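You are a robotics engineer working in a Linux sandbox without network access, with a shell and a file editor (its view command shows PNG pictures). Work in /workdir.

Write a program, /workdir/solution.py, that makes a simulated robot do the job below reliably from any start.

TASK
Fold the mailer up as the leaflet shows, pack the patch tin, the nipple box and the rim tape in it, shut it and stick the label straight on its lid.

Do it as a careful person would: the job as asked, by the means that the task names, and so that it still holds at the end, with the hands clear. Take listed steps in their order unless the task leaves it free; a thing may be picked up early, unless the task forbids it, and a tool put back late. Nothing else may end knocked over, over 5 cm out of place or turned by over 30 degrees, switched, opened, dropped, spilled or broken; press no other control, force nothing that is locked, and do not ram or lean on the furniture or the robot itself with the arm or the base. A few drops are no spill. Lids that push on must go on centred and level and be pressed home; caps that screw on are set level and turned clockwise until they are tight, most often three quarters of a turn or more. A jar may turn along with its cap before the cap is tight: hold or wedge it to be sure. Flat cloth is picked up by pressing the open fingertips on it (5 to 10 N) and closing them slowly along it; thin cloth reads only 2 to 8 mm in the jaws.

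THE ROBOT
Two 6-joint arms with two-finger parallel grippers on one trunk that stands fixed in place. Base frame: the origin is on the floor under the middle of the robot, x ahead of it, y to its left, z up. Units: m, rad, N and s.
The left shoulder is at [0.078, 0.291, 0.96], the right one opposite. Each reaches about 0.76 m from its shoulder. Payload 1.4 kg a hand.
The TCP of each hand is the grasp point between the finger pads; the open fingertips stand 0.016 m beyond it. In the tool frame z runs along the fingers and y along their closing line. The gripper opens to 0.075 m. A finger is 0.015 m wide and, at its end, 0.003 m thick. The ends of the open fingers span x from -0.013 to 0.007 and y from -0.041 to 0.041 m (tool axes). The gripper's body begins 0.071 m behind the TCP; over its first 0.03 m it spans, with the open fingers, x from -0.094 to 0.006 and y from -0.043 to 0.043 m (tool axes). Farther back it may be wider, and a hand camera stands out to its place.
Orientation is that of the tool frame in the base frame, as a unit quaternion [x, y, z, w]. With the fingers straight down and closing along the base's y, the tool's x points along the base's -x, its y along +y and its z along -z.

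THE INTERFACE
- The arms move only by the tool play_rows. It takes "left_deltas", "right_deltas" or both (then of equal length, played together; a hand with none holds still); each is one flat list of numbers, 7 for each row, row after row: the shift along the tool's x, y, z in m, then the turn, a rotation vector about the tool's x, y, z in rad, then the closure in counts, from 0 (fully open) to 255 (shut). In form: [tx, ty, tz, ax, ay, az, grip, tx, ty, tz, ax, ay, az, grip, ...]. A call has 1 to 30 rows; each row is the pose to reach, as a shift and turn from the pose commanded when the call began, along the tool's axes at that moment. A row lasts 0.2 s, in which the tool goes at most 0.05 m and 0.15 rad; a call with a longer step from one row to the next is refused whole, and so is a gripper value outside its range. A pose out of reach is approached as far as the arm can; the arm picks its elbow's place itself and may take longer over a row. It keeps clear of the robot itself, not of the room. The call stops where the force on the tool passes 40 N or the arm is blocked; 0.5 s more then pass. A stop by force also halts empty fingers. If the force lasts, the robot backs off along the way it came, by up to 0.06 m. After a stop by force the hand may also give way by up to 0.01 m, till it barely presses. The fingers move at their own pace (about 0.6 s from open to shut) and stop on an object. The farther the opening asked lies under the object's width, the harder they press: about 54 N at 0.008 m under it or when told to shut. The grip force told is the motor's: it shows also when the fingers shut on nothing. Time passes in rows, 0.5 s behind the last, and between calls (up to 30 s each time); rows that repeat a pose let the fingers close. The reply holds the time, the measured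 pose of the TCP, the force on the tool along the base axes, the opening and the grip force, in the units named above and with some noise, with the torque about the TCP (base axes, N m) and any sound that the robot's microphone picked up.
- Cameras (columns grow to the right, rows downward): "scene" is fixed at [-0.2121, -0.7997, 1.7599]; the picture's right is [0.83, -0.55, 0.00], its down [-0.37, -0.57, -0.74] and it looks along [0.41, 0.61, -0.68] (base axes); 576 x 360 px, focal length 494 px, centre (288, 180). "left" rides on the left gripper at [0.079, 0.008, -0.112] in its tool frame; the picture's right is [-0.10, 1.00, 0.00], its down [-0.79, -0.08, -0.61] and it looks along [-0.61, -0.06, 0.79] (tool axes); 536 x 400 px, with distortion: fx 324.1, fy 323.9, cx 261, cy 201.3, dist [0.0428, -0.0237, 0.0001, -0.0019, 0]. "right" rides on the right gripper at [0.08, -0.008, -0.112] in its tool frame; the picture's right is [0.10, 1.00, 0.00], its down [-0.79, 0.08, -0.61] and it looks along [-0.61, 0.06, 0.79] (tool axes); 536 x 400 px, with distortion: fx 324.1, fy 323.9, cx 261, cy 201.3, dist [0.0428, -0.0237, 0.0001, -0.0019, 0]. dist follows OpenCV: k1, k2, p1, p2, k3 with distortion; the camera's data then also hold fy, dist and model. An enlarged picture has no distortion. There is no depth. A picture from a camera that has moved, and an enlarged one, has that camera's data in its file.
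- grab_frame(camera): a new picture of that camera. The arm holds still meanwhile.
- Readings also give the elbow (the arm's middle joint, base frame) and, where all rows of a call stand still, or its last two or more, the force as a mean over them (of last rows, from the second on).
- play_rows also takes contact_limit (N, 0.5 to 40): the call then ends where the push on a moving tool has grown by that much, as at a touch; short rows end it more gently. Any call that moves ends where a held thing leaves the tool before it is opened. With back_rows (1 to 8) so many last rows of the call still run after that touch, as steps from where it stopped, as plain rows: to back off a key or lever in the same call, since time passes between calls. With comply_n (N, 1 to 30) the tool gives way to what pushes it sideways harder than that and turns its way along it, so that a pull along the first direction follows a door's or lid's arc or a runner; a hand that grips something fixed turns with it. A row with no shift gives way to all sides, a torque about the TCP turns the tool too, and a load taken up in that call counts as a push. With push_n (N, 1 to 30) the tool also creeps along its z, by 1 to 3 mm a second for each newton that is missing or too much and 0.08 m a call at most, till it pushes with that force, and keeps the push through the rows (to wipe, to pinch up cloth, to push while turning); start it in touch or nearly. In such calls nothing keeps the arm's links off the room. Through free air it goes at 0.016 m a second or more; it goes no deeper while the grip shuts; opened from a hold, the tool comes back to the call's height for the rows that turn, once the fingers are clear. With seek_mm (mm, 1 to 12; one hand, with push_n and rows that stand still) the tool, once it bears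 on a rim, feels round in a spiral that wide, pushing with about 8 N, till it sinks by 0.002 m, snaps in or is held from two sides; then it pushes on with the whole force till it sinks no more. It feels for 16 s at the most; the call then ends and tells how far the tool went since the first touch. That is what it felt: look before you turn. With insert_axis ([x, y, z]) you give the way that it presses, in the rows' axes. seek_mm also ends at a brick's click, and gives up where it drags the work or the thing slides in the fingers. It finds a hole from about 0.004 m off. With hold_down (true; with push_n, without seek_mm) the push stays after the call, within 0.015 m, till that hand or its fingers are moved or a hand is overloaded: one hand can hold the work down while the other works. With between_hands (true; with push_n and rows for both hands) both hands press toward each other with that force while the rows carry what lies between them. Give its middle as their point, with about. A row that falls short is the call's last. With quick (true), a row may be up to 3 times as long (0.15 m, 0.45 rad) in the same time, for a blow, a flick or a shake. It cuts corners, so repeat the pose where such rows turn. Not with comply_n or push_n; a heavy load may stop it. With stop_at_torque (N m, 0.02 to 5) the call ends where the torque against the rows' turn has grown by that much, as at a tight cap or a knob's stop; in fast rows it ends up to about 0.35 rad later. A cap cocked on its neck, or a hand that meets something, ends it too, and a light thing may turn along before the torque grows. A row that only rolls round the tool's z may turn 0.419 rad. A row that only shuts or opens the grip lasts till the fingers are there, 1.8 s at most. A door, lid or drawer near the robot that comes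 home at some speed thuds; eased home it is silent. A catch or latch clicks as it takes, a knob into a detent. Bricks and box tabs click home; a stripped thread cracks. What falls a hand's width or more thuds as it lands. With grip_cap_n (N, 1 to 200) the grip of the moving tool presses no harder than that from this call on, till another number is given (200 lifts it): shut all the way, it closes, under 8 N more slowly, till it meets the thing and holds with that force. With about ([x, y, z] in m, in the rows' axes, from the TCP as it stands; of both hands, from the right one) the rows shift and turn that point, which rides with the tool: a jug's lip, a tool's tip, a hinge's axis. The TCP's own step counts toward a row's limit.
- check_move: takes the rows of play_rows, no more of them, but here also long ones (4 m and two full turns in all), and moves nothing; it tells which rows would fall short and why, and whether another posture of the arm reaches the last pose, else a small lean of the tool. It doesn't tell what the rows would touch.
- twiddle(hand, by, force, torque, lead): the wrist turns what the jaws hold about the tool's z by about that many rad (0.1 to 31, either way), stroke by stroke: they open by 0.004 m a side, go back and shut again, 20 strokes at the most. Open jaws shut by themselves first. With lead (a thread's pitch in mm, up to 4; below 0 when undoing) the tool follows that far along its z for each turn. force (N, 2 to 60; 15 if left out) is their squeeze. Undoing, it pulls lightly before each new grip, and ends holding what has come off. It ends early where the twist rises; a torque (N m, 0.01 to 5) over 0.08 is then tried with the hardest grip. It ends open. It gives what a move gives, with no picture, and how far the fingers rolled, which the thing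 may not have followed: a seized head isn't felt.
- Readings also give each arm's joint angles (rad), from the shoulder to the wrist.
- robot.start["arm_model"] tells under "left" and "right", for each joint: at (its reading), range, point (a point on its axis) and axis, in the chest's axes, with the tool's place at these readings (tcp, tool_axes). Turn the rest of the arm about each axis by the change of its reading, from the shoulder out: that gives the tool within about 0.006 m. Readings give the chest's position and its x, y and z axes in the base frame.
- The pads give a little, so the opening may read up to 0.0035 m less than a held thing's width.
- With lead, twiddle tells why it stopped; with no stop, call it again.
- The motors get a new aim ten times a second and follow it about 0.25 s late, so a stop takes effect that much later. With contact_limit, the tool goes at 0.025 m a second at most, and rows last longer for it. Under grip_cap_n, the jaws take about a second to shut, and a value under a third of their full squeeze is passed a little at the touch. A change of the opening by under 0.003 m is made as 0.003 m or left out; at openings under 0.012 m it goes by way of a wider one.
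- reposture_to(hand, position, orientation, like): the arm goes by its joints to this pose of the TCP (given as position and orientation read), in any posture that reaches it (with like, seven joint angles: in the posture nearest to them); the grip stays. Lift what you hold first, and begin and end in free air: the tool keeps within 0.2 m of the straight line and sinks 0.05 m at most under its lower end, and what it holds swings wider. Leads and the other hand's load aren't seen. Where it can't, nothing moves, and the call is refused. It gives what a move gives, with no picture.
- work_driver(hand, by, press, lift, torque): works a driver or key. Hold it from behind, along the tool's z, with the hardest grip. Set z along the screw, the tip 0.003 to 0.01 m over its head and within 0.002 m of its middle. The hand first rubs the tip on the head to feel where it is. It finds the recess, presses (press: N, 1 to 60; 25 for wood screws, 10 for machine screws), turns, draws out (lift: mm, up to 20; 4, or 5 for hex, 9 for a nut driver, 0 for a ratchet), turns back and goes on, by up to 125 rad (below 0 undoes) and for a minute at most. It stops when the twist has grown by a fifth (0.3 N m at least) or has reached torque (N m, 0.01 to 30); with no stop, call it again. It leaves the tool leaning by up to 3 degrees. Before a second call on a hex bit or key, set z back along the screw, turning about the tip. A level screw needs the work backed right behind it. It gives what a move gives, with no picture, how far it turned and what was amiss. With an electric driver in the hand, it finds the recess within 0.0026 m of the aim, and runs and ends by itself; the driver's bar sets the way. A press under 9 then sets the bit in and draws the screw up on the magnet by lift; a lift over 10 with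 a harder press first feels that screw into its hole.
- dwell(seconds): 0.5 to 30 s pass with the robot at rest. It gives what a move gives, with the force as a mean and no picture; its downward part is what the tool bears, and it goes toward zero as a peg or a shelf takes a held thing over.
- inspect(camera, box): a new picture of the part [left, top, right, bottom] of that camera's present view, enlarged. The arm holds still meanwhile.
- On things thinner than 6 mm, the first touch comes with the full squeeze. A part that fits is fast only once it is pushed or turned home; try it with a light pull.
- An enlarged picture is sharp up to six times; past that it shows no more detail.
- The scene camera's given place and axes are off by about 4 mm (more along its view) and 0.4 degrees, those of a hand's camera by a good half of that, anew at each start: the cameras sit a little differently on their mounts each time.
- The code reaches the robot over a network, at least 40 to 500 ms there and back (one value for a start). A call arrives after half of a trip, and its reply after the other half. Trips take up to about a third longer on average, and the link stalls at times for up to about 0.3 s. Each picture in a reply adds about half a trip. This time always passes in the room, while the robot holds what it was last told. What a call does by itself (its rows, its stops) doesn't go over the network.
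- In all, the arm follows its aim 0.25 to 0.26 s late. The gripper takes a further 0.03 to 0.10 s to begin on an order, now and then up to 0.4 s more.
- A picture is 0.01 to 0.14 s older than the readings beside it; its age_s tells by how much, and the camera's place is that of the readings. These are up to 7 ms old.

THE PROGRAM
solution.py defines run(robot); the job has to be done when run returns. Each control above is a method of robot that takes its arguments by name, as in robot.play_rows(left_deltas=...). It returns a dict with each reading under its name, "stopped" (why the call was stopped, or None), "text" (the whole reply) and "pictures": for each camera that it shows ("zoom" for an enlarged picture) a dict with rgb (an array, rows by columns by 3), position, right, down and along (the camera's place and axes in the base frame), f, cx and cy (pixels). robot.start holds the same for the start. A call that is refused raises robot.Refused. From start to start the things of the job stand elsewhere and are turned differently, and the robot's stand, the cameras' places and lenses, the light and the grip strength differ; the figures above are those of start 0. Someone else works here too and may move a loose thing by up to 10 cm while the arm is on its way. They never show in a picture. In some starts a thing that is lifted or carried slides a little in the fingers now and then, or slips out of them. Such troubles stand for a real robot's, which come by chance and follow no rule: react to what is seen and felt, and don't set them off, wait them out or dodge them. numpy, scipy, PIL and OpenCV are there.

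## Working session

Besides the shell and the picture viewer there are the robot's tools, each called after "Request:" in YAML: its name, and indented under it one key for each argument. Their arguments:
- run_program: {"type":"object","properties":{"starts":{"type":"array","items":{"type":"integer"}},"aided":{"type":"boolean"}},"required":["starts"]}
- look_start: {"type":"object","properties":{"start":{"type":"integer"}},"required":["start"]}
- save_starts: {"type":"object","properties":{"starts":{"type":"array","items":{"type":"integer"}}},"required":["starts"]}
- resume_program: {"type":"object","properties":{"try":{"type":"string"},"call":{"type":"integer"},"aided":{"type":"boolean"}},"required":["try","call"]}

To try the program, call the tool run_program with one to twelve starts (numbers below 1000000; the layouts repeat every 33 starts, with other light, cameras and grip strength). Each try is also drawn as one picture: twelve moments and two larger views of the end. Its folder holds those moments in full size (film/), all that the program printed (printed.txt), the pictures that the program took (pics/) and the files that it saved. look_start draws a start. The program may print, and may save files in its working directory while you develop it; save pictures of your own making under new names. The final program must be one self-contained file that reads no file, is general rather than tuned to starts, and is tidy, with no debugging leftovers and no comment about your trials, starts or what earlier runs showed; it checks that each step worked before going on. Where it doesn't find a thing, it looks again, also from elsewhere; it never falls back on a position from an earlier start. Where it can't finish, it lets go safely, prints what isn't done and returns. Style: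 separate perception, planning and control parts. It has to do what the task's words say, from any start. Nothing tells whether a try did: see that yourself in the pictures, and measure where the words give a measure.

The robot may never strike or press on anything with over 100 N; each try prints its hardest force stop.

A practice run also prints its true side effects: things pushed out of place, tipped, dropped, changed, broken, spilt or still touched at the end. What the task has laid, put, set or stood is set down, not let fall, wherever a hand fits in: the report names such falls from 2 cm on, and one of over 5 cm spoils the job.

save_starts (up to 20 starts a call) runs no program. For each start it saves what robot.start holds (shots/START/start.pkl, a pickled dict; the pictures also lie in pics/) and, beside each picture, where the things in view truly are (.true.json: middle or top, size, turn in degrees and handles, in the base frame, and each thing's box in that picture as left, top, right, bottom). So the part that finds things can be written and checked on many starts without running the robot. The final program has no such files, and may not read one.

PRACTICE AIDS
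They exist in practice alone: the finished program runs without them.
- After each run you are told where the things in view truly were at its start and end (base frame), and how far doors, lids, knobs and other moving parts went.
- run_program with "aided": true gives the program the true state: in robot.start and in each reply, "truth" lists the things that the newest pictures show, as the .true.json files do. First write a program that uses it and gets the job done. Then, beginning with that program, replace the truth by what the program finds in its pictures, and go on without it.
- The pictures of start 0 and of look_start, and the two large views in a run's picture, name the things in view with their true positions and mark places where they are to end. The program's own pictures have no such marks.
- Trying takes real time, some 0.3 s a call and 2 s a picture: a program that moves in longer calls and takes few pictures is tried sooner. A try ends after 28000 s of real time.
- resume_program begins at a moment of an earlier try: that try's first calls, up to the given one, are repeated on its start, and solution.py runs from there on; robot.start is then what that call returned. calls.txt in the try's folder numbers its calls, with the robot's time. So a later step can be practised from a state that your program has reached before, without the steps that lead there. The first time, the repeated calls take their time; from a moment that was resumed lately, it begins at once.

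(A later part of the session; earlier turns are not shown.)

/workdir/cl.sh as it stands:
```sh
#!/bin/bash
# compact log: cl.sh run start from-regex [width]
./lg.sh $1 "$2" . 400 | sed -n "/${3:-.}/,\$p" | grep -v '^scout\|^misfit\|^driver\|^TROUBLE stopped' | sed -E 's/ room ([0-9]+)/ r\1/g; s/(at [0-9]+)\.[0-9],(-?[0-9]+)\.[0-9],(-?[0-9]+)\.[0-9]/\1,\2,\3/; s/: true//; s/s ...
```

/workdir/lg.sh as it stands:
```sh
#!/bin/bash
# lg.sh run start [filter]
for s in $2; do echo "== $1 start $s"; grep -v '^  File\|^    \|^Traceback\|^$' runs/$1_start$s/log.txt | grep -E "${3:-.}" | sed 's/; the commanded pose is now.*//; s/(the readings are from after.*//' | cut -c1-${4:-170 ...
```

```bash
cd /workdir && cat p/b_arm.py p/d_space.py p/f_things.py p/g_eyes.py
```

```text
# ---------------------------------------------------------------- model of the arms

JOINTS = [0, 1, 3, 4, 5, 6]
OPEN = 75 * MM
TIP = np.array([1, 0, 16]) * MM

# An arm's errors: joint zeros, camera mount (shift, turn), foot shift, foot tilt.
ERROR_MEAN = np.array([0, -6, 5, 7, 0, 0, 0.3, 0, 3.4, 2, 1, 0, 4, 0, -1.5, 0, -17]) / 1000
ERROR_MIRRORED = np.array([-2, 0, 0, 0, 2, 5, 0, 0, 0, 0, 0, 0, 0, 0.7, 0, 10, 0]) / 1000
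ERROR_SPREAD = np.array([15, 12, 10, 35, 40, 40, 2.2, 2.2, 2.7, 4, 4, 4, 4, 3, 3, 5, 5]) / 1000
FLEX = np.array([1.0, 0.2, 13.5, 15, -10]) / 1000
MASSES = np.array([1.2, 0.9, 0.4, 0.4, 0.8])
BONE_RADII = np.array([40, 40, 44, 38, 36, 32]) * MM
STIFFNESS = np.array([250, 220, 95, 18, 13, 10])


class Linkage:
    """Closed-form kinematics. Angles: swing, lift, elbow, wrist pitch, wrist side, roll."""

    def __init__(self, model, chest):
        points = apply(chest, np.array(model["point"])[JOINTS])
        ways = unit(np.array(model["axis"])[JOINTS] @ chest[:3, :3].T)
        u, _, vt = np.linalg.svd(np.array(model["tool_axes"]).T)
        tool = chest @ pose(model["tcp"], u @ vt)
        along = np.linalg.lstsq(np.stack([ways[4], -ways[5]], 1), points[5] - points[4], rcond=None)[0][0]
        wrist = points[4] + along * ways[4]
        self.wrist = place(inv(tool), wrist)
        self.foot = points[0]
        self.shoulder = np.array([norm((points[1] - points[0])[:2]), points[1][2]])
        self.links = norm(np.array([points[2] - points[1], points[3] - points[2], wrist - points[3]]))
        mirror = np.sign(ways[0][2])
        signs = np.array([mirror, 1, 1, 1, mirror, mirror])
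        zeros = np.array([0, 0, 0.24, -0.24, np.pi / 2, 0])
        self.limits = np.sort((np.array(model["range"])[JOINTS] - zeros[:, None]) * signs[:, None], 1)

    @staticmethod
    def plane(swing):
        ahead = vec(np.cos(swing), np.sin(swing), 0)
        return ahead, np.cross(EZ, ahead), lambda a: np.sin(a)[..., None] * ahead + np.cos(a)[..., None] * EZ

    def forward(self, q):
        """The tool's pose; the places of shoulder, elbow, knuckle and wrist; the axes of the last five joints."""
        ahead, left, along = self.plane(q[..., 0])
        pitches = np.cumsum(q[..., 1:4], -1)
        joints = [self.foot * [1, 1, 0] + self.shoulder[0] * ahead + self.shoulder[1] * EZ]
        for i in range(3):
            joints.append(joints[-1] + self.links[i] * along(pitches[..., i]))
        across = along(pitches[..., 2] + np.pi / 2)
        z = np.cos(q[..., 4:5]) * along(pitches[..., 2]) - np.sin(q[..., 4:5]) * left
        R = axes(z, np.cos(q[..., 5:]) * across + np.sin(q[..., 5:]) * np.cross(z, across))
        return pose(joints[3] - R @ self.wrist, R), np.stack(joints, -2), np.stack([left, left, left, across, z], -2)

    def bones(self, q):
        """Both ends of upper arm, elbow, forearm, knuckle, wrist motor and hand motor; BONE_RADII tells how thick they are."""
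        T, joints, ways = self.forward(q)
        shoulder, elbow, knuckle, wrist = np.moveaxis(joints, -2, 0)
        line = unit(knuckle - elbow)
        corner = elbow + 0.014 * line + 0.058 * np.cross(line, ways[..., 0, :])
        return (np.stack([shoulder, elbow, corner, knuckle, wrist, wrist], -2),
                np.stack([elbow, corner, knuckle, wrist, wrist - 0.07 * ways[..., 3, :], wrist + 0.05 * T[..., :3, 2]], -2))

    def inverse(self, T):
        """Angles for the poses; one that is too far gets an elbow angle below zero."""
        x, z, wrist = T[..., :3, 0], T[..., :3, 2], place(T, self.wrist)
        swing = np.arctan2(wrist[..., 1] - self.foot[1], wrist[..., 0] - self.foot[0])
        ahead, left, along = self.plane(swing)
        pitch = np.arctan2(dot(z, ahead), z[..., 2]) % (2 * np.pi)
        span = wrist - self.links[2] * along(pitch) - self.foot * [1, 1, 0] - self.shoulder[0] * ahead - self.shoulder[1] * EZ
        upper, lower = self.links[:2]
        cosine = (dot(span, span) - upper ** 2 - lower ** 2) / (2 * upper * lower)
        elbow = np.arccos(np.clip(cosine, -1, 1))
        lift = (np.arctan2(dot(span, ahead), span[..., 2]) + 1) % (2 * np.pi) - 1
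        lift = lift - np.arctan2(lower * np.sin(elbow), upper + lower * np.cos(elbow))
        across = along(pitch + np.pi / 2)
        return vec(swing, lift, elbow - np.maximum(cosine - 1, 0), pitch - lift - elbow,
                   -np.arcsin(np.clip(dot(z, left), -1, 1)), np.arctan2(dot(np.cross(across, x), z), dot(across, x)))

    def room(self, q):
        """How far (rad) the postures stay from the limits and from a stretched elbow or a wrist turned square."""
        room = np.minimum(q - self.limits[:, 0], self.limits[:, 1] - q)
        room[..., 2] = np.minimum(room[..., 2], (q[..., 2] - 0.25) / 2)
        room[..., 4] -= 0.15
        return room.min(-1)


class Arm:
    """One arm: what it was told, what it reads, and where its hand truly is."""

    def __init__(self, side, start):
        self.side = side
        self.sign = 1 if side == "left" else -1
        self.linkage = Linkage(start["arm_model"][side], pose(start["chest position"], np.array(start["chest axes"]).T))
        self.errors = self.usual_errors()
        self.mount = None
        self.read(start)
        self.aim_q = self.q
        self.opening = OPEN
        self.trail = []
        self.load = None

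    def usual_errors(self):
        return ERROR_MEAN + self.sign * ERROR_MIRRORED

    def read(self, reply):
        R = Rotation.from_quat(reply[self.side + "_orientation"]).as_matrix()
        self.q = self.linkage.inverse(pose(reply[self.side + "_position"], R))
        self.angles = list(reply[self.side + "_joint angles"])
        self.force = np.array(reply[self.side + "_wrist_force"])  # dev
        self.width = reply[self.side + "_grip_width"]
        self.squeeze = reply[self.side + "_grasp_force"]

    def bend(self, q, errors):
        """What the links' angles have beyond the motors' readings."""
        T, joints, ways = self.linkage.forward(q)
        hand = place(T, self.linkage.wrist + [0.02, 0, 0.05])[..., None, :]
        centres = np.concatenate([(joints[..., :2, :] + joints[..., 1:3, :]) / 2, joints[..., 2:, :], hand], -2)
        moments = np.cumsum((centres * MASSES[:, None])[..., ::-1, :], -2)[..., ::-1, :]
        levers = moments - np.cumsum(MASSES[::-1])[::-1, None] * joints[..., [0, 1, 2, 3, 3], :]
        sag = FLEX * -9.81 * np.cross(ways, levers)[..., 2]
        return errors[:6] + np.concatenate([0 * sag[..., :1], sag], -1)

    def footing(self, errors):
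        R, foot = rot([errors[15], errors[16], 0]), self.linkage.foot
        return pose(foot - R @ foot + errors[12:15], R)

    def true(self, q, errors=None):
        errors = self.errors if errors is None else errors
        return self.footing(errors) @ self.linkage.forward(q + self.bend(q, errors))[0]

    def camera(self, q, errors=None):
        errors = self.errors if errors is None else errors
        return self.true(q, errors) @ self.mount @ twist(errors[6:12])

    def solve(self, T):
        """Motor angles that put the hand truly at the poses."""
        links = self.linkage.inverse(inv(self.footing(self.errors)) @ T)
        return links - self.bend(links, self.errors)

    def pushing(self, T, force, point=TIP):
        """The aims that make a point of the hand push with this force while it is held up at the poses."""
        q = self.solve(T)
        near = place(self.linkage.forward(q[..., None, :] + 1e-6 * np.eye(7, 6))[0], np.asarray(point)[..., None, :])
        return self.true(q + dot(near[..., :6, :] - near[..., 6:, :], np.asarray(force)[..., None, :]) / 1e-6 / STIFFNESS)

    @property
    def at(self):
        return self.true(self.q)

    @property
    def aim(self):
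        return self.true(self.aim_q)


# ---------------------------------------------------------------- model of the free space

RANDOM = np.random.default_rng(0)
TABLE = 0.73
SHELF = np.array([0.145, 0.42, 0.85])


def stand_distance(P):
    """Clearance of points from the shelf that carries the arms, and from the mast on it."""
    beyond = vec(P[..., 0], np.abs(P[..., 1]), P[..., 2]) - SHELF
    return np.minimum(norm(beyond.clip(0)) + beyond.max(-1).clip(None, 0) - 0.019, norm(P[..., :2]) - 0.035)


def finger_distance(P, opening):
    """Rough signed distance of points in the tool frame from the fingers."""
    x, y, up = P[..., 0], np.abs(P[..., 1]) - opening / 2, 0.016 - P[..., 2]
    slant = np.minimum((-x - 0.0045 - up) * 0.71, (-x + 0.06 - 2.2 * up) * 0.41)
    outer = y - 0.003 - np.maximum(0.17 * up, 0.33 * up - 0.0045)
    return np.maximum.reduce([-up, up - 0.08, x - 0.0065, -x - 0.094, slant, 0.04 * up - y, outer])


def body_distance(P, opening):
    """Rough signed distance of points in the tool frame from the gripper's body, its motor and the camera."""
    x, y, z = P[..., 0], np.abs(P[..., 1]), P[..., 2]
    plate = np.maximum.reduce([np.abs(x + 0.044) - 0.05, y - np.maximum(0.043, opening / 2 + 0.024), np.abs(z + 0.075) - 0.013])
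    motor = np.maximum(np.hypot(x + 0.044, y) - 0.03, np.abs(z + 0.14) - 0.055)
    camera = np.maximum.reduce([np.abs(x - 0.042) - 0.057, y - 0.02, np.abs(z + 0.12) - 0.016])
    return np.minimum.reduce([plate, motor, camera])


def line_distance(P, a, b):
    """The least distance of the points from each line between a and b."""
    way = b - a
    length = dot(way, way)[..., None]
    ahead = way @ P.T - dot(way, a)[..., None]
    along = np.clip(ahead / length, 0, 1)
    squares = dot(P, P) - 2 * a @ P.T + dot(a, a)[..., None] + along * (along * length - 2 * ahead)
    return np.sqrt(squares.min(-1, initial=1.0).clip(0))


def hand_parts(opening):
    """Points on the hand's convex parts, in the tool frame: lower and upper fingers, plate, motor, camera."""
    half = opening / 2 / MM
    wide = max(43, half + 24)
    levels = [grid(xs, np.add(ys, half), [z]).T for xs, ys, z in (((-4.5, 6.5), (0, 3), 16), ((-29, 6.5), (1, 8), -12),
                                                                 ((-56, -25, 6.5), (2, 17), -40), ((-93, -44, 6.5), (3, 22), -54))]
    fingers = [np.vstack(part) * [1, side, 1] for part in (levels[:3], levels[2:]) for side in SIDES]
    plate = grid((-94, -60, -27, 6.5), (-wide, -wide / 2, 0, wide / 2, wide), (-62, -88)).T
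    angle, z = grid(np.arange(0, 360, 45), (-110, -135, -160, -190))
    camera = grid((-15, 25, 65, 99), (-20, 20), (-104, -136)).T
    return [part * MM for part in (*fingers, plate, vec(-44 + 30 * cosd(angle), 30 * sind(angle), z), camera)]


def arm_parts(arm, q, opening):
    """Points on the convex parts of a hand and its arm."""
    ball, T = unit(np.vstack([np.eye(3), -np.eye(3), grid(SIDES, SIDES, SIDES).T])), arm.true(q)
    parts = [apply(T, part) for part in hand_parts(opening)]
    for a, b, radius in zip(*arm.linkage.bones(q), BONE_RADII):
        spine = np.linspace(a, b, 2 + int(norm(b - a) / 0.035))
        parts += [np.vstack([c + radius * ball, d + radius * ball]) for c, d in zip(spine, spine[1:])]
    return parts


def arm_points(arm, q, opening):
    return np.unique(np.vstack(arm_parts(arm, q, opening)), axis=0)


class Space:
    """Tells how much clearance postures have from the table, the robot and the things that stand about."""

    def __init__(self, table):
        self.table, self.front = table, 0.0
        self.things = {}

    def fixed(self, without=()):
        return np.vstack([np.zeros((0, 3))] + [points for name, points in self.things.items() if name not in without])

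    def own_margin(self, arm, q, T, opening):
        """Clearance from the joints' limits, the table (but for the fingertips), the upper arm and the robot's stand.
        The robot guards its stand by the motors' readings, and as if the jaws were open."""
        local = np.vstack(hand_parts(opening))
        hand = apply(T, local)
        starts, ends = arm.linkage.bones(q)
        joints, shoulder, upper = ends[..., 2:, :], starts[..., :1, :], ends[..., :1, :] - starts[..., :1, :]
        along = (dot(hand - shoulder, upper) / dot(upper, upper)).clip(-0.2, 1)
        low = hand[..., 2] - self.table + np.interp(local[:, 2], [-0.04, -0.012, 0.016], [0, 0.01, 1])
        guarded = apply(arm.linkage.forward(q)[0], np.vstack(hand_parts(OPEN)))
        hand_room = np.minimum.reduce([low, stand_distance(guarded), norm(hand - shoulder - along[..., None] * upper) - 0.056])
        joint_room = np.minimum(joints[..., 2] - self.table, stand_distance(joints)) - BONE_RADII[2:]
        return np.minimum.reduce([arm.linkage.room(q) * 0.12, hand_room.min(-1), joint_room.min(-1)])

    @staticmethod
    def hand_margin(T, opening, points, fingers=True):
        """Clearance of the hand from the points."""
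        if not len(points):
            return np.full(T.shape[:-2], 1.0)
        local = apply(inv(T).astype(np.float32), points.astype(np.float32))
        distance = body_distance(local, opening)
        return (np.minimum(distance, finger_distance(local, opening)) if fingers else distance).min(-1)

    def arm_margin(self, arm, q, T, opening, points, fingers=True):
        """Clearance of the hand and the arm from the points."""
        bones = line_distance(points, *arm.linkage.bones(q)) - BONE_RADII
        return np.minimum(self.hand_margin(T, opening, points, fingers), bones.min(-1))

    def margin(self, arm, T, opening, points, touched=None, other=None, q=None, spare=0.0):
        """The least of all clearances for each pose. The fingers may meet the points in `touched`;
        `other` are points on the other arm. The robot's own limits count as so much roomier as `spare` says."""
        shape = T.shape[:-2]
        T = T.reshape(-1, 4, 4)
        q = arm.solve(T) if q is None else q.reshape(-1, 6)
        result = self.own_margin(arm, q, T, opening) + spare
        for group, fingers, kept in ((other, True, 0.018 - spare), (points, True, 0.0), (touched, False, 0.0)):
            alive = np.flatnonzero(result > -0.004)
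            for i in (np.array_split(alive, len(alive) // 200 + 1) if group is not None and len(alive) else ()):
                result[i] = np.minimum(result[i], self.arm_margin(arm, q[i], T[i], opening, group, fingers) - kept)
        return result.reshape(shape)

    def route(self, arm, goal, opening, points, other):
        """Legs from the arm's aim to the goal posture: out of the narrows, through free air, and into the narrows."""
        def margin(q):
            T = arm.true(q)
            load = apply(T, TIP[None] if arm.load is None else arm.load)
            room = np.minimum(self.margin(arm, T, opening, points, other=other, q=q, spare=0.012), load[..., 2].min(-1) - self.table)
            return room if arm.load is None else np.minimum(room, np.minimum(tree.query(load)[0], stand_distance(load)).min(-1))

        def stand_off(q):
            if margin(q) > 0.028:
                return q
            ways = unit(grid(*[(-1, -0.4, 0, 0.4, 1)] * 2, (0, 0.4, 1)).T)
            tracks = arm.solve(pose(ways[:, None] * np.linspace(0.01, 0.07, 7)[:, None]) @ arm.true(q))
            room = margin(tracks).clip(None, 0.028)
            best = np.argmax(room.sum(1) + 3 * room.min(1) + 2 * room[:, -1])
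            return tracks[best, room[best].argmax()]

        def clear(wanted, *stations):
            return margin(np.vstack([np.linspace(a, b, 2 + int(np.abs(b - a).max() / 0.05)) for a, b in zip(stations, stations[1:])])).min() > wanted

        tree = cKDTree(np.vstack([points, other]))
        start, end = stand_off(arm.aim_q), stand_off(goal)
        for wanted in np.minimum((0.022, 0.012), margin(np.array([start, end])).min() - 0.003):
            if clear(wanted, start, end):
                return [start], [end], [goal]
            for count, shares in ((150, (0.5,)), (400, (0.1, 0.9))):
                scale = np.linspace(0.25, 1.5, count)[:, None, None]
                stray = scale * (RANDOM.normal(size=(count, len(shares), 6)) * [0.06, 0.06, 0.04, 0.25, 0.25, 0.25] + [0, 0, 0.08, 0, 0, 0])
                middle = arm.true(start + np.array(shares)[:, None] * (end - start))
                q = arm.solve(pose(middle[..., :3, 3] + stray[..., :3], rot(stray[..., 3:]) @ middle[..., :3, :3]))
                for stations in q[margin(q).min(1) > wanted][:40]:
                    if clear(wanted, start, *stations, end):
                        return [start], [*stations, end], [goal]
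        raise Trouble(f"the {arm.side} hand finds no free way to {np.round(arm.true(goal)[:3, 3], 3)}")


# ---------------------------------------------------------------- perception: the other things

LIGHT, YELLOW, GREEN, BLUE = np.array([(1, 1, 1), (1.5, 1.5, -3), (-1.5, 3, -1.5), (-3, 0, 3)]) / 3


class Pattern:
    """How a thing's flat top looks. Each mark is an outline (mm), a colour that is stronger within it than around it,
    and the contrast at which it counts in full. `period` is the turn after which the pattern looks the same."""

    def __init__(self, height, marks, period=360, where=None):
        rims = [rim_points(outline * MM, np.clip(cv2.arcLength(outline.astype(np.float32), True) / 22, 6, 12) * MM) for outline, _, _ in marks]
        points, ways = (np.vstack(part) for part in zip(*rims))
        kept = where(points) if where else slice(None)
        self.marks = np.repeat(np.eye(len(marks)), [len(rim[0]) for rim in rims], 0)[kept]
        self.colours = self.marks @ [colour / contrast for _, colour, contrast in marks]
        self.points, self.outward = vec(*points[kept].T, 0), vec(ways[kept, 1], -ways[kept, 0], 0)
        self.height, self.period, self.radius = height, period, norm(self.points).max()

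    def score(self, views, T, width=0.0012):
        """How well the views bear the pattern out at each pose, 1 at best. Colours are taken `width` either side of the lines."""
        total, count = np.zeros((2, len(T), self.marks.shape[1]))
        pairs = np.vstack([self.points - width * self.outward, self.points + width * self.outward])
        for view in views:
            distance = np.median(norm(T[:, :3, 3] - view.T[:3, 3]))
            soft = cv2.GaussianBlur(view.rgb.astype(np.float32), (0, 0), max(0.5, 0.45 * width * view.f[0] / distance))
            near = np.flatnonzero((np.abs(view.project(T[:, :3, 3]) - view.size / 2) < 0.6 * view.size).all(1))
            for part in np.array_split(near, len(near) // 4000 + 1):
                pixels = view.project(apply(T[part], pairs)).reshape(len(part), 2, len(self.points), 2)
                (within, beyond), seen = np.moveaxis(sample(soft, pixels), 1, 0), view.shows(pixels).all(1)
                contrast = dot(within - beyond, self.colours) / ((within + beyond) @ LIGHT + 30)
                total[part] += (np.tanh(contrast) * seen) @ self.marks
                count[part] += seen @ self.marks
        scores = total / np.maximum(count, 0.75 * self.marks.sum(0))
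        return (scores.mean(1) + scores.min(1)) / 2

    def find(self, views, places):
        """The pattern's likeliest level pose at or near these points, which lie up to a quarter of its radius apart, and its score."""
        step = self.radius / 4
        T = (pose(places)[:, None] @ turn(EZ, np.arange(0, max(self.period, 1), 20.0))).reshape(-1, 4, 4)
        for kept in (40, 12, 4, 1, 1):
            T = T[np.argsort(-self.score(views, T, np.clip(0.6 * step, 0.0012, 0.009)))[:kept]]
            step /= 2.2
            x, y, angle = grid(*[np.arange(-2, 3) * step] * 2, np.degrees(np.arange(-2, 3) * step / self.radius) if self.period else [0])
            T = (T[:, None] @ shift(x, y) @ turn(EZ, angle)).reshape(-1, 4, 4)
        scores = self.score(views, T)
        return T[scores.argmax()], scores.max()

    def area(self, middle, span):
        """Places for `find` within a span (in x and y) of a point."""
        step = self.radius / 4
        return vec(*middle[:2], self.height) + grid(*[np.arange(-int(half / step), int(half / step) + 1) * step for half in np.broadcast_to(span, 2)], [0]).T


CIRCLE = vec(cosd(np.arange(0, 360, 20)), sind(np.arange(0, 360, 20))) / 2
PRINT, BARCODE = SQUARE * (49, 15) + (0, 7.5), SQUARE * (67, 18) + (0, -24)
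SURE = 0.48


def label_pattern(height, raised=0):
    """The label at this height; without its front row and one side, if that side's corner is raised."""
    flat = (lambda P: (raised * P[:, 0] < THIRD[0] / 2) & (P[:, 1] > -THIRD[1] / 2 - 0.003)) if raised else None
    return Pattern(height, [(SQUARE * LABEL / MM, LIGHT, 0.2), (BARCODE, -LIGHT, 0.08)][:1 if raised else 2], where=flat)


PATTERNS = {
    "rim tape": Pattern(TABLE + 0.02, [(CIRCLE * 52.6, YELLOW, 0.25), (CIRCLE * 32, -YELLOW, 0.25)], 0),
    "nipple box": Pattern(TABLE + 0.021, [(SQUARE * (58, 40), LIGHT, 0.15), (PRINT, -LIGHT, 0.15), (PRINT, BLUE, 0.06)]),
    "patch tin": Pattern(TABLE + 0.02, [(SQUARE * (70, 42), GREEN, 0.15), (SQUARE * (55, 16) + (0, 7.5), LIGHT, 0.15)]),
    "label": label_pattern(TABLE + 0.075)}


def find_driver(views):
    """The foot of the blue driver that stands upright on the bench, or None if no view shows it."""
    feet = grid(np.arange(0.2, 0.7, 0.004), np.arange(-0.75, 0.75, 0.004), [TABLE]).T
    handle, votes = feet[:, None] + np.linspace(0.075, 0.115, 5)[:, None] * EZ, 0
    for view in views:
        pixels = view.project(handle)
        red, green, blue = np.moveaxis(sample(cv2.GaussianBlur(view.rgb.astype(np.float32), (0, 0), 1.5), pixels), -1, 0)
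        votes = votes + (np.clip((blue - (red + green) / 2) / (blue + 20) / 0.15 - 1, -0.3, 1) * view.shows(pixels)).mean(1)
    best = (votes > 0.9 * votes.max()) & (norm(feet - feet[votes.argmax()]) < 0.04)
    print("driver", feet[best].mean(0) * 1000, votes.max())  # dev
    return feet[best].mean(0) if votes.max() > 0.45 else None

class Eyes:
    """Takes pictures and gives each its camera's true pose and a mask of the arms."""

    def __init__(self, rig):
        self.rig = rig
        self.wide = View(rig.robot.start["pictures"]["scene"])
        self.scene_error = np.eye(4)
        self.scene_doubt = np.r_[0.004, 0.004, 0.008, [0.007] * 3]
        for arm in rig.arms:
            view = View(rig.robot.start["pictures"].get(arm.side) or self.grab(arm.side))
            arm.mount = inv(arm.linkage.forward(arm.q)[0]) @ view.T

    def grab(self, camera):
        return self.rig.robot.grab_frame(camera=camera)["pictures"][camera]

    def zoom(self, camera, pixels, size):
        """An enlarged picture of the part around these pixels."""
        low, high = pixels.min(0), pixels.max(0)
        half = size * np.clip(((high - low) / size).max() / 2, 0.085, 0.5)
        middle = np.clip((low + high) / 2, half, size - half)
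        box = [int(round(value)) for value in (*(middle - half), *(middle + half))]
        return self.rig.robot.inspect(camera=camera, box=box)["pictures"]["zoom"]

    def scene(self, points=None, spare=0.02):
        """The scene camera's picture, enlarged round the points if there are any."""
        if points is None:
            view = View(self.grab("scene"))
        else:
            around = (points[:, None] + spare * np.vstack([np.eye(3), -np.eye(3)])).reshape(-1, 3)
            view = View(self.zoom("scene", self.wide.project(around, self.scene_error @ self.wide.T), self.wide.size))
        view.T, view.doubt = self.scene_error @ view.T, self.scene_doubt
        for arm in self.rig.arms:
            view.hide(arm_parts(arm, arm.q, arm.width), 0.008)
        return view

    def correct_scene(self, view, error):
        """Takes note of by how much the scene camera was off in this view."""
        self.scene_error = view.T @ twist(error) @ inv(view.T) @ self.scene_error
        self.scene_doubt = np.full(6, 0.0003)

    def hand(self, arm):
        view, other = View(self.grab(arm.side)), self.rig.other(arm)
        view.q = arm.linkage.inverse(view.T @ inv(arm.mount))
        view.T = arm.camera(view.q)
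        view.hide([apply(arm.true(view.q), part) for part in hand_parts(arm.width)[:5]])
        view.hide(arm_parts(other, other.q, other.width), 0.008)
        return view
```

```bash
cd /workdir && ./cl.sh 079 2 '== raise_front' 190; echo; ./cl.sh 079 21 '== raise_front' 190 | head -60
```

```text
== raise_front
pinch right front [-0.065,-20,-0.688] r10 
 [70] wait at 408,-24,1 
[77] t=161 s3: at 410,-26,0 0.89 
pinch right front [-0.065,-20,-0.356] r10 
 [89] wait at 407,-24,1 
[96] t=198 s5: at 408,-26,0 0.89 
pinch right front [-0.065,-20,-0.336] r11 
 [107] wait front=45 at 407,-24,1 
[114] t=234 s7: at 408,-26,0 front=21 0.86 
sweep left front [-0.035,-5,-16,180,0.0,-8,0.0] r17 | right base [0.039,0.091,103,0.473,-1] r16 
 [125] wait front=146 feR=-25 feL=-25 at 407,-24,1 
 [127] TEXT left hand out of reach,approached as far as the arm can: row 2 (row 2: the arm would meet the other arm; short by 0.004 m and 0.0 rad)
TROUBLE out of reach
[134] t=280 s9: at 408,-26,0 front=86 0.83 
== raise_back
lead left front [0.553,-13,0.87] r19 at 330,30,4 
[152] t=317 s10: at 313,30,6 front=86 0.78 
pinch right beR [0.004,14,0.498] r16 
 [163] wait front=85 feR=-11 beR=45 at 311,31,6 
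[170] t=354 s12: at 314,29,6 front=86 beR=20 feL=-10 0.82 
lead right beR [0.366,-14,0.399] r8 
 [179] wait front=84 back=75 feR=-11 beR=48 at 320,40,0 
[187] t=388 s14: at 314,44,3 front=85 back=35 feR=-12 beR=27 0.74 
lead right beR [0.372,-26,0.462] r7 
 [197] wait front=84 back=89 feR=-11 beR=52 at 316,51,0 
[205] t=422 s16: at 316,58,-1 front=82 back=43 beR=27 0.77 WRONG 
lead left front [0.541,2,0.171] r17 at 330,30,0 
[221] t=451 s17: at 330,31,0 front=87 back=41 beR=27 feL=-10 0.72 
lead right beR [0.315,-48,-0.764] r7 
 [234] wait front=84 back=143 feR=-11 beR=-20 at 324,36,-0 
[242] t=496 s19: at 329,32,-0 front=85 back=82 feR=-10 feL=-10 0.76 
== turn_ears_in
sweep left beL [0.0,-42,-45,-59,9,20,42] r4 | right base [0.139,-0.01,95,20,-0.497] r16 
 [248] row 22 (left hand): F 51 N 
 [249] row 3 (left hand): F 48 N 
[256] t=534 s20: at 330,32,-0 front=85 back=82 feR=-10 feL=-10 0.80 WRONG 
sweep left beL [0.0,-27,-29,-2,-6,5,-14] r9 | right base [0.104,-0.007,86,43,0.586] r4 
 [267] wait front=83 back=79 feR=-11 at 291,-39,14 
[281] t=585 s22: at 298,-38,15 front=83 back=78 feR=-11 tL=4 0.76 WRONG 
sweep left beL [0.0,-37,15,-56,-5,-36,17] r6 | right base [0.143,-0.006,83,3,-0.904] r13 
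 [291] wait back=108 feR=-11 beL=18 at 275,-55,25 
[300] t=632 s24: at 275,-54,26 front=87 back=80 iR=-5 beL=11 0.67 
lead left front [0.244,11,0.658] r16 at 370,-20,-8 
[320] t=672 s25: at 379,-23,-6 front=85 back=75 feR=-10 beL=7 0.83 WRONG 
sweep left beL [0.0,-36,4,-76,6,-29,51] r10 | right base [0.069,0.01,180,-35,-0.622] r14 
 [331] wait front=85 back=75 feR=-11 at 335,-85,11 
[344] t=718 s27: at 339,-85,11 front=85 back=74 feR=-10 beL=5 0.79 WRONG 
; steps(b)
<run_path>.Trouble: an ear does not stay in (stopped in row 22 (left hand): F 51 N 

== raise_front
pinch right front [-0.062,-8,-0.349] r16 
 [73] wait front=55 at 384,99,-21 
[80] t=157 s5: at 383,95,-22 front=26 0.87 
sweep left front [0.054,-6,-19,-161,0.0,0.36,0.0] r17 | right base [-0.01,0.104,122,28,-0.442] r16 
 [88] row 14 (left hand): F 42 N 
[95] t=194 s6: at 403,96,-27 front=81 0.83 
sweep left front [0.028,0.119,-28,-180,0.0,-0.024,0.0] r50 | right base [0.007,0.097,134,13,-0.179] r18 
 [105] wait front=81 at 449,76,-28 
[119] t=242 s8: at 448,71,-29 front=81 0.83 
== raise_back
lead left front [0.512,-8,0.044] r21 at 330,30,0 
[137] t=277 s9: at 337,32,-0 front=79 0.90 
pinch left beL [-0.012,-8,-0.244] r16 
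 [149] wait front=80 at 339,39,0 
[156] t=311 s11: at 337,35,-0 front=78 0.90 
pinch left beL [-0.012,-8,-0.201] r16 
 [169] wait front=80 beL=46 at 339,39,-0 
[176] t=346 s13: at 337,36,-0 front=79 beL=16 0.92 
lead left beL [0.64,7,-1] r11 
 [187] wait front=80 back=68 beL=50 at 343,32,4 
[195] t=379 s15: at 339,27,1 front=78 back=31 lid=3 flap=-3 beL=28 0.84 
lead left beL [0.628,28,-0.567] r6 
 [205] wait front=79 back=90 beL=55 at 341,29,2 
[213] t=410 s17: at 338,21,3 front=77 back=43 beL=32 0.85 
lead left beL [0.666,51,0.416] r16 
 [225] wait front=79 back=144 beL=-22 at 338,21,5 
[233] t=457 s19: at 337,20,3 front=77 back=83 iL=-5 0.84 
== turn_ears_in
sweep left beL [0.0,-42,-2,-53,13,-27,27] r11 | right base [0.125,-0.004,89,31,-0.189] r15 
 [244] wait back=72 beL=137 at 341,22,3 
[253] t=503 s21: at 339,19,2 front=77 back=74 beL=81 0.85 
sweep right beR [0.0,40,1,-104,-23,-34,-56] r8 | left base [-0.1,-0.004,178,-28,-0.747] r11 
 [258] TEXT left hand out of reach,approached as far as the arm can: row 9 (row 9: the arm would meet the robot's body; short by 0.003 m and 0.017 rad)
TROUBLE out of reach
[263] t=520 s22: at 338,20,2 front=77 back=74 beL=81 0.84 
sweep right beR [0.0,44,-1,-81,-10,-26,-73] r11 | left base [-0.071,-0.018,3,20,0.341] r9 
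 [268] TEXT left hand out of reach,approached as far as the arm can: row 7 (row 7: the arm would meet the robot's body; short by 0.008 m and 0.017 rad)
TROUBLE out of reach
[273] t=536 s23: at 339,19,2 front=77 back=74 beL=81 0.83 
sweep right beR [0.0,34,8,-130,-2,-42,-22] r6 | left base [-0.118,-0.007,86,-21,0.938] r13 
 [283] row 11 (left hand): F 46 N 
[296] t=591 s24: at 316,64,-11 front=77 back=85 beR=34 beL=82 0.80 
sweep right beR [0.0,45,-30,8,2,14,11] r9 | left base [-0.105,0.012,180,-38,-0.298] r13 
 [307] wait front=79 back=77 beR=137 beL=77 at 317,67,-10 
[316] t=629 s26: at 316,63,-11 front=78 back=79 flap=4 beR=81 beL=81 0.80 
sweep left feL [0.0,-33,6,-26,-2,-3,19] r8 | right base [0.16,-0.01,131,-4,-0.61] r17 
 [328] wait front=72 back=77 beR=77 feL=139 beL=77 at 322,64,-11 
[337] t=674 s28: at 320,60,-12 front=72 back=78 beR=78 feL=82 beL=81 0.74 
lead left front [0.862,45,0.936] r14 at 355,20,-4 
 [349] row 1 (left hand): F 43 N 
[362] t=727 s29: at 372,19,-5 front=79 back=76 lid=-3 beR=80 feL=82 beL=81 0.75 
sweep right feR [0.0,28,10,-160,7,-12,9] r10 | left base [-0.018,0.001,180,-17,-0.151] r7 
 [367] row 9 (left hand): F 42 N 
[372] t=745 s30: at 372,20,-5 front=78 back=76 lid=-3 beR=80 feL=84 beL=81 0.76 
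sweep right feR [0.0,44,22,28,0.73,-23,-72] r6 | left base [-0.118,-0.001,91,-12,0.134] r19 
 [385] wait front=76 feR=151 beR=77 feL=78 beL=77 at 374,22,-4 
[394] t=787 s32: at 371,20,-5 front=74 back=76 feR=90 beR=80 feL=85 beL=81 0.72 WRONG feL=78
== roll_sides
roll right iR [0.023,0.135,0.566] r16 | left front [0.06,1,0.069] r16 at 371,20,-5 
```

```bash
cd /workdir && ./cl.sh 079 6 '== raise_front' 170 | cut -c1-150; echo; ./cl.sh 079 29 '== turn_ears' 150 | grep -v " tip \|as much as was" | head -50
```

```text
== raise_front
pinch left front [0.061,4,1] r16 
 [67] wait front=55 at 436,-1,32 
[74] t=139 s3: at 433,-2,33 front=26 0.88 
sweep right front [-0.037,-0.097,-35,-180,0.0,-4,0.0] r23 | left base [0.009,0.105,50,-1,0.955] r21 
 [82] row 13 (right hand): F 40 N 
[95] t=182 s4: at 495,29,41 front=39 0.77 
sweep right front [-0.05,0.171,-35,-62,0.0,0.03,0.0] r22 | left base [0.03,0.112,55,-28,0.787] r16 
 [106] wait front=106 at 510,30,44 
[115] t=224 s6: at 507,28,45 front=65 lid=4 iL=3 0.70 
sweep right front [0.03,-0.036,-26,-23,0.0,0.018,0.0] r30 | left base [-0.019,0.088,39,-22,0.892] r21 
 [125] wait front=151 feR=-36 feL=-36 at 510,30,44 
[134] t=263 s8: at 506,28,45 front=87 feR=-12 feL=-13 0.77 
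== raise_back
lead left front [0.71,33,0.254] r35 at 330,10,0 
[159] t=303 s9: at 356,33,-4 front=66 feR=-10 feL=-10 0.89 
lead right front [0.751,-12,-0.319] r18 at 330,10,0 
[176] t=337 s10: at 336,10,-0 front=85 feR=-10 feL=-10 0.88 
pinch right beR [0.002,17,0.695] r16 
 [188] wait front=84 feR=-11 beR=45 feL=-11 at 339,12,-0 
[195] t=370 s12: at 337,9,-0 front=85 feR=-11 beR=20 feL=-10 0.85 
lead right beR [0.311,-13,0.878] r8 
 [206] wait front=83 back=77 feR=-11 beR=49 feL=-11 at 347,22,-5 
[214] t=402 s14: at 339,23,-3 front=82 back=35 lid=5 flap=-4 feR=-10 beR=30 feL=-11 0.84 
lead right beR [0.362,-26,0.658] r7 
 [224] wait front=83 back=92 feR=-11 beR=50 feL=-11 at 350,31,-9 
[232] t=431 s16: at 346,36,-10 front=82 back=44 feR=-11 beR=28 feL=-11 0.83 
lead left front [0.504,-4,0.083] r24 at 330,30,0 
[251] t=462 s17: at 340,23,0 front=83 back=43 feR=-11 beR=26 feL=-10 0.78 
lead right beR [0.245,-46,-0.338] r7 
 [264] wait front=84 back=144 feR=-11 beR=-21 at 346,29,-2 
[273] t=505 s19: at 345,27,-1 front=82 back=83 feR=-11 feL=-11 0.76 
== turn_ears_in
lead left front [0.527,40,0.287] r20 at 370,-20,-12 
[293] t=539 s20: at 382,-19,-12 front=72 back=73 feR=-10 feL=-10 0.83 
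sweep left beL [0.0,-40,-22,-52,13,0.496,56] r14 | right base [0.19,-0.002,144,0.09,0.755] r18 
 [305] wait back=92 feR=-11 feL=-11 beL=70 at 387,-30,-14 
[314] t=577 s22: at 370,-31,-9 front=73 back=83 feR=-11 feL=-10 beL=37 0.78 
sweep left beL [0.0,-44,-13,-70,27,-14,61] r16 | right base [0.157,-0.034,5,13,0.962] r16 
 [326] wait front=74 back=70 feR=-11 beL=155 at 372,-29,-9 
[335] t=614 s24: at 370,-31,-9 front=73 back=71 feR=-10 feL=-10 beL=92 0.81 
sweep right beR [0.0,42,5,-103,-14,-35,-58] r15 | left base [-0.09,-0.028,180,-19,-0.298] r19 
 [346] wait front=74 back=89 beR=53 feL=-11 beL=87 at 359,6,-14 
[360] t=656 s26: at 356,3,-15 front=73 back=83 feR=-10 beR=30 feL=-10 beL=92 0.79 
sweep right beR [0.0,37,-37,11,-16,17,-9] r14 | left base [-0.177,-0.024,157,-9,-0.473] r16 
 [371] wait front=74 back=77 feR=-11 beR=148 feL=-11 beL=87 at 358,5,-15 
[380] t=690 s28: at 356,4,-15 front=73 back=78 feR=-10 beR=86 feL=-10 beL=92 0.81 
sweep left feL [0.0,-27,-15,9,-9,23,15] r10 | right base [0.174,0.004,124,0.208,-0.238] r18 
 [392] wait front=78 back=77 feR=-11 beR=83 feL=127 beL=87 at 359,5,-15 
[401] t=734 s30: at 356,3,-15 front=69 back=77 feR=-10 beR=86 feL=68 beL=91 0.76 WRONG feL=61
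lead left front [0.437,42,0.358] r18 at 385,0,0 
[420] t=770 s31: at 398,-5,-0 front=78 back=75 feR=-11 beR=86 feL=67 beL=91 0.74 WRONG feL=61
sweep right feR [0.0,37,-21,-151,-1,22,-3] r10 | left base [-0.18,-0.003,61,-9,-0.909] r16 
 [431] wait front=92 feR=21 beR=83 feL=61 beL=86 at 431,7,8 
[440] t=806 s33: at 428,6,9 front=86 back=75 beR=86 feL=66 beL=91 0.73 
sweep right feR [0.0,16,28,180,18,-26,30] r9 | left base [-0.119,-0.001,79,-2,0.264] r17 
 [451] wait front=81 feR=144 beR=83 feL=61 beL=86 at 432,8,9 
[460] t=851 s35: at 429,7,10 front=82 back=76 feR=83 beR=85 feL=65 beL=91 0.71 
== roll_sides
roll right iR [0.024,0.112,0.452] r16 | left front [0.061,1,0.302] r17 at 429,7,10 
 [485] before front=87 back=73 feR=92 beR=83 feL=61 beL=86 at 439,3,9 
[500] t=912 s37: at 439,1,10 front=86 back=75 feR=83 beR=85 feL=66 beL=91 0.71 
roll right iR [0.022,0.571,0.26] r16 | left front [0.063,0.891,0.14] r16 at 439,1,10 
 [524] before front=87 back=72 feR=90 beR=83 feL=61 beL=86 at 449,-2,10 
[539] t=976 s39: at 450,-6,10 front=86 back=74 feR=83 beR=85 feL=66 beL=91 0.71 
roll right iR [0.001,11,0.765] r16 | left front [0.06,2,0.563] r17 at 450,-6,10 
 [563] before front=81 back=73 feR=120 beR=102 oR=94 tR=32 feL=61 beL=86 at 456,5,12 
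[578] t=1040 s41: at 463,-12,10 front=86 back=74 feR=84 beR=86 oR=49 feL=65 beL=90 0.72 WRONG 
roll right iR [0.018,24,0.835] r11 | left beL [0.78,39,-0.175] r16 
 [603] before back=91 feR=82 beR=88 oR=60 tR=58 iR=13 feL=61 beL=90 at 473,2,12 
 [606] r tip [ 96.8 -12.1 32.6] aim-at [-13.4 -5.6 -17. ] F [ 4.1 -6. 34. ] w 40.3 sq 53
 [607] slid0.009 back=91 feR=82 beR=88 oR=58 tR=62 feL=61 beL=90 at 473,2,12 
 [611] r tip [ 97.1 -11.9 32.4] aim-at [-13.6 -5.8 -16.9] F [ 3.9 -5.4 33.5] w 40.3 sq 52
 [612] slid0.008 back=91 feR=82 beR=88 oR=58 tR=63 feL=61 beL=90 at 473,3,12 
 [616] r tip [ 96.8 -11.7 32.3] aim-at [-13.3 -6. -16.8] F [ 4.3 -5.7 32.9] w 40.3 sq 53
 [617] slid0.007 back=91 feR=81 beR=88 oR=58 tR=64 feL=61 beL=90 at 473,3,12 
 [621] r tip [ 97.1 -12.1 32. ] aim-at [-13.7 -5.6 -16.5] F [ 4.5 -3.8 32.6] w 40.3 sq 53
 [622] slid0.006 back=91 feR=81 beR=88 oR=58 tR=64 feL=61 beL=90 at 474,3,12 
[635] t=1111 s47: at 470,-12,9 front=78 back=83 feR=53 beR=80 oR=52 tR=17 iR=18 feL=66 beL=92 0.72 WRONG tR=36 feR=80 
roll right iR [0.017,16,0.538] r13 | left front [0.042,37,0.597] r16 
 [659] before front=90 back=80 feR=90 beR=90 oR=89 tR=68 iR=90 feL=61 beL=87 at 476,-5,9 
 [660] row 3 (right hand): the held thing left the tool
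 [663] r tip [ 80.9 -11.9 19.4] aim-at [ 2.5 -5.4 -4.5] F [0.7 0.1 4.3] w 9.4 sq 2
 [664] slid0.009 front=90 back=81 feR=90 beR=90 oR=90 tR=63 iR=117 feL=61 beL=87 at 476,-5,9 
 [668] r tip [ 83. -16.9 20.9] aim-at [ 0.4 -0.4 -6. ] F [ 1.2 -3.7 9. ] w 8.4 sq 38
 [669] slid0.008 front=90 back=81 feR=90 beR=90 oR=90 tR=63 iR=117 feL=61 beL=87 at 475,-7,9 
 [673] r tip [ 81.9 -16.8 20.7] aim-at [ 1.5 -0.4 -5.8] F [-0.3 0.4 8.6] w 9.1 sq 9
 [674] slid0.007 front=90 back=82 feR=90 beR=90 oR=90 tR=64 iR=116 feL=61 beL=87 at 476,-6,9 
 [678] r tip [ 82.5 -16.8 20.6] aim-at [ 1. -0.5 -5.7] F [ 0.6 -3. 9.4] w 8.6 sq 24
 [679] slid0.006 front=90 back=82 feR=90 beR=90 oR=90 tR=64 iR=115 feL=61 beL=87 at 476,-6,9 
[692] t=1186 s53: at 483,-16,10 front=82 back=80 feR=54 beR=79 oR=50 tR=54 iR=55 feL=68 beL=92 0.72 WRONG iR=69 tR=40 feL=61 feR=81 
roll right iR [0.023,23,0.346] r12 | left beL [0.774,39,-0.41] r15 
 [712] row 2 (right hand): the held thing left the tool
 [714] row 2 (right hand): the held thing left the tool
 [716] before front=84 feR=89 beR=89 oR=89 tR=57 iR=100 feL=61 beL=90 at 484,-9,11 
 [718] row 1 (right hand): the held thing left the tool
 [719] r tip [ 82.2 -21.3 21. ] aim-at [ 1.2 -1.5 -5.5] F [ 1.4 -5.9 8.9] w 9.1 sq 9
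 [720] slid0.009 front=84 feR=90 beR=90 oR=90 tR=65 iR=114 feL=61 beL=90 at 484,-9,11 
 [724] r tip [ 82.9 -25.1 21.1] aim-at [ 0.5 2.3 -5.6] F [ 0.9 -3.8 12. ] w 8.4 sq 38
 [725] slid0.008 front=84 feR=90 beR=90 oR=90 tR=66 iR=114 feL=61 beL=90 at 485,-10,11 
 [729] r tip [ 82.9 -26.2 19.9] aim-at [ 0.6 3.4 -4.4] F [ 0.4 -0.6 12.4] w 8.9 sq 18
 [730] slid0.007 front=84 feR=90 beR=90 oR=90 tR=66 iR=114 feL=61 beL=90 at 486,-10,11 
 [734] r tip [ 83.4 -26.3 19.7] aim-at [ 0. 3.5 -4.2] F [-0.3 -1.3 11.6] w 8.9 sq 20
 [735] slid0.006 front=84 feR=90 beR=90 oR=90 tR=66 iR=114 feL=61 beL=90 at 486,-9,11 
[748] t=1260 s59: at 503,-18,16 front=81 back=81 feR=56 beR=75 oR=50 tR=54 iR=55 feL=68 beL=91 0.69 WRONG iR=69 tR=40 feL=61 feR=80 
e 2667,in run
<run_path>.Trouble: a side wall does not click home

== turn_ears_in
sweep left beL [0.0,-45,-34,-61,8,8,28] r10 | right base [0.185,-0.0,110,-0.116,-0.527] r19 
 [202] wait front=86 back=78 feR=-13 feL=-13 beL=142 at 323,58,-7 
[211] t=500 s17: at 330,52,-7 front=87 back=79 lid=-4 feR=-11 feL=-12 beL=85 0.81 
sweep right beR [0.0,36,-20,-127,0.823,-6,-20] r10 | left base [-0.187,-0.012,29,-0.179,0.859] r20 
 [221] wait front=86 back=80 feR=-13 beR=144 feL=-13 at 323,58,-7 
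[230] t=546 s19: at 329,52,-8 front=87 back=82 lid=-4 feR=-14 beR=87 feL=-12 beL=85 0.80 
sweep left feL [0.0,-34,-15,-19,-2,20,43] r10 | right base [0.169,-0.008,93,26,0.768] r17 
 [240] wait front=85 feR=-13 beR=82 feL=146 beL=81 at 323,58,-7 
[249] t=589 s21: at 330,52,-8 front=82 back=82 lid=-4 feR=-12 beR=86 feL=83 beL=85 0.77 
lead left front [0.768,36,0.996] r30 at 385,40,0 
[267] t=644 s22: at 377,36,-0 front=89 back=81 lid=-4 feR=-13 beR=86 feL=87 beL=84 0.76 
sweep right feR [0.0,26,-15,-161,11,2,32] r7 | left base [-0.15,-0.002,63,-0.693,0.81] r16 
 [277] wait front=84 feR=144 beR=82 feL=83 beL=81 at 371,43,-0 
[286] t=690 s24: at 377,36,-0 front=86 back=80 lid=-3 feR=85 beR=86 feL=88 beL=84 0.79 
== roll_sides
roll right iR [-0.003,14,0.697] r7 | left front [0.057,-0.003,0.528] r17 at 377,36,-0 
 [306] before front=83 feR=89 beR=89 oR=88 tR=36 feL=83 beL=81 at 376,58,3 
[321] t=759 s26: at 379,42,-0 front=88 back=78 lid=-3 feR=87 beR=86 oR=44 tR=13 iR=12 feL=88 beL=84 0.74 WRONG 
roll right iR [0.017,22,0.3] r11 | left beL [0.768,38,-0.621] r14 
 [342] row 2 (right hand): the held thing left the tool
 [343] before front=86 feR=90 beR=90 oR=90 tR=98 iR=60 feL=83 beL=80 at 388,54,7 
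 [346] row 4 (right hand): the held thing left the tool
 [346] TEXT heard: click,click
 [347] slid0.009 front=84 feR=90 beR=90 oR=90 tR=81 iR=100 feL=83 beL=83 at 386,58,5 
[360] t=834 s29: at 409,44,7 front=89 back=91 feR=83 beR=85 wR=16 oR=89 tR=85 iR=86 feL=88 beL=86 0.67 WRONG feR=90
lead left front [0.753,10,0.636] r33 at 380,-20,0 
[380] t=891 s30: at 386,-2,17 front=89 back=89 lid=-3 wR=17 feL=88 beL=84 0.66 
lead left front [0.494,42,0.55] r20 at 380,-20,0 
[398] t=940 s31: at 357,-27,16 front=90 back=89 wR=16 feL=88 beL=84 0.64 
lead left front [0.445,44,0.204] r25 at 380,-20,0 
[422] t=1001 s32: at 362,-52,16 front=88 back=90 wR=17 feL=88 beL=78 0.61 
lead left front [0.291,35,0.575] r23 at 380,-20,0 
[443] t=1058 s33: at 380,-32,-13 front=86 back=88 wR=19 feL=83 beL=86 0.63 
TROUBLE the hands find no room for the work
[446] t=1058 s34: at 380,-32,-13 front=86 back=89 wR=19 feL=82 beL=86 0.63 
roll left iL [-0.022,-19,-0.239] r13 | right oR [-0.011,43,0.45] r12 at 380,-32,-13 
 [475] before feR=90 beR=90 oR=90 tR=83 iR=98 feL=89 beL=89 oL=89 tL=98 iL=53 at 378,-30,-14 
 [479] slid0.009 feR=90 beR=90 oR=90 tR=83 iR=98 feL=89 beL=89 oL=89 tL=88 iL=79 at 380,-29,-15 
 [484] slid0.008 feR=90 beR=90 oR=90 tR=83 iR=98 feL=90 beL=90 oL=90 tL=80 iL=87 at 380,-29,-15 
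 [489] slid0.007 feR=90 beR=90 oR=90 tR=83 iR=98 feL=90 beL=90 oL=90 tL=76 iL=94 at 380,-29,-15 
 [494] slid0.006 feR=90 beR=90 oR=90 tR=83 iR=98 feL=90 beL=90 oL=90 tL=72 iL=102 at 380,-30,-15 
[507] t=1172 s40: at 392,-29,-15 front=90 back=89 wR=18 feL=85 beL=84 oL=51 tL=59 iL=56 0.64 
roll left iL [-0.016,-21,-0.504] r10 | right oR [0.005,36,1] r11 
 [528] row 2 (left hand): the held thing left the tool
 [533] before feR=90 beR=90 oR=90 tR=83 iR=97 feL=89 beL=89 oL=88 tL=66 iL=92 at 393,-29,-17 
 [536] row 4 (left hand): the held thing left the tool
 [536] TEXT heard: click,click
 [537] slid0.009 feR=90 beR=90 oR=90 tR=83 iR=97 feL=90 beL=90 oL=90 tL=81 iL=100 at 393,-29,-17 
[550] t=1254 s43: at 406,-30,-18 front=89 back=92 flap=-5 wR=14 feL=82 beL=84 oL=90 tL=88 iL=89 0.65 WRONG tL=80 feL=90
```

```bash
cd /workdir && cat runs/081*/log.txt | cut -c1-330 | head -30; grep -h "stopped:" runs/07[2-9]*/log.txt | sed -E 's/\[[0-9]+\]//; s/[0-9]+/N/g; s/left|right/X/' | sort | uniq -c | sort -rn | cut -c1-300
```

```text
A [-0.2  1.2 -0.4] [ 0.2  0.   0.1  0.  -0.2 -0.2] t=1.9
B [-1.1 -0.3 -0.1] [-0.1 -0.2  0.2 -0.1 -0.  -0.3] t=4.2
A [-0.1  0.5  0.2] [-0.2 -0.1  0.   0.  -0.4  0. ] t=6.6
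synced [0.2 0.4 0.4] [-0.2  0.  -0.1  0.1 -0.4  0. ] t=7.5
A [0.1 0.4 0.4] [-0.2 -0.  -0.1  0.1 -0.4 -0. ] t=8.5
B [-1.2  0.4 -0.1] [ 0.1 -0.4  0.5 -0.3  0.3 -0.1] t=10.9
A [-0.6  0.2 -0.6] [-0.2  0.1  0.1  0.1 -0.3 -0. ] t=13.2
spoilt [-3.9 14.4  2.5] [ 3.8 -0.8  0.1  1.8  2.4  6. ] t=14.2
A [-3.8 14.5  2.5] [ 3.8 -0.7  0.1  1.8  2.4  6. ] t=15.1
B [-12.2   8.7   6.3] [ 1.4 -4.5  3.3  0.6  3.8  2.1] t=17.5
A [-4.4 14.5  3.3] [ 4.  -1.1  0.2  1.9  2.7  6.3] t=19.8
synced [-0.5  0.1  0. ] [ 0.1  0.1 -0.1  0.3  0.2  0.1] t=20.8
A [-0.2  0.2  0.1] [ 0.1 -0.   0.   0.1  0.1  0.2] t=21.8
B [-0.9  0.4  0.2] [-0.  -0.4  0.6 -0.4  0.  -0.1] t=24.1
A [ 0.9  1.4 -0.8] [ 0.2  0.4 -0.2  0.  -0.3  0.1] t=26.5
spoilt [-1.7  2.3 -0.3] [ 0.4 -0.5  0.6 -0.1  0.   0.2] t=28.0
synced [ 0.1  0.8 -0.2] [ 0.1 -0.1  0.1 -0.1 -0.1  0.1] t=28.9
0.0461
A [-0.2  0.1 -0.3] [-0.  -0.1  0.2 -0.1 -0.   0.2] t=30.0
B [-1.2  0.4 -0. ] [ 0.1 -0.1 -0.1  0.4  0.2 -0.3] t=32.4
A [-0.3  0.7 -0.6] [-0.1 -0.1  0.2 -0.1 -0.4  0. ] t=34.7
     27    stopped: stopped in row N (X hand): the held thing left the tool; the commanded pose is now the measured one
     23    stopped: stopped in row N (X hand): the force on the tool passed its limit at N N (the readings are from after the stop); the commanded pose is now the measured one
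      9    stopped: stopped in row N (X hand): the force on the tool changed by as much as was asked; the commanded pose now lies on the row's line, as far along as the tool got
```

```bash
cd /workdir && cat sv.py; ls runs/079_start6/*wait*; mkdir -p /tmp/v1 && rm -f /tmp/v1/* && for n in 21 23 25 29 32 34; do cp runs/079_start6/s${n}_wait.png /tmp/v1/; done; python3 sv.py /tmp/v1 's*.png' 3 520
```

```text
import sys,glob,os
from tools import *
run=sorted(glob.glob('runs/*'),key=lambda p:int(os.path.basename(p).split('_')[0]))[-1] if len(sys.argv)<2 or sys.argv[1]=='-' else sys.argv[1]
pats=sys.argv[2].split(',') if len(sys.argv)>2 else ['s*.png']
fs=[f for p in pats for f in sorted(glob.glob(run+'/'+p))]
fs=[f for f in fs if '/000_' not in f]
cols=int(sys.argv[3]) if len(sys.argv)>3 else 3
w=int(sys.argv[4]) if len(sys.argv)>4 else 480
grid(fs,'v/a.png',cols=cols,size=(w,int(w*0.66))); print(run,len(fs))
runs/079_start6/s02_wait.png
runs/079_start6/s05_wait.png
runs/079_start6/s07_wait.png
runs/079_start6/s11_wait.png
runs/079_start6/s13_wait.png
runs/079_start6/s15_wait.png
runs/079_start6/s18_wait.png
runs/079_start6/s21_wait.png
runs/079_start6/s23_wait.png
runs/079_start6/s25_wait.png
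runs/079_start6/s27_wait.png
runs/079_start6/s29_wait.png
runs/079_start6/s32_wait.png
runs/079_start6/s34_wait.png
/tmp/v1 6
```

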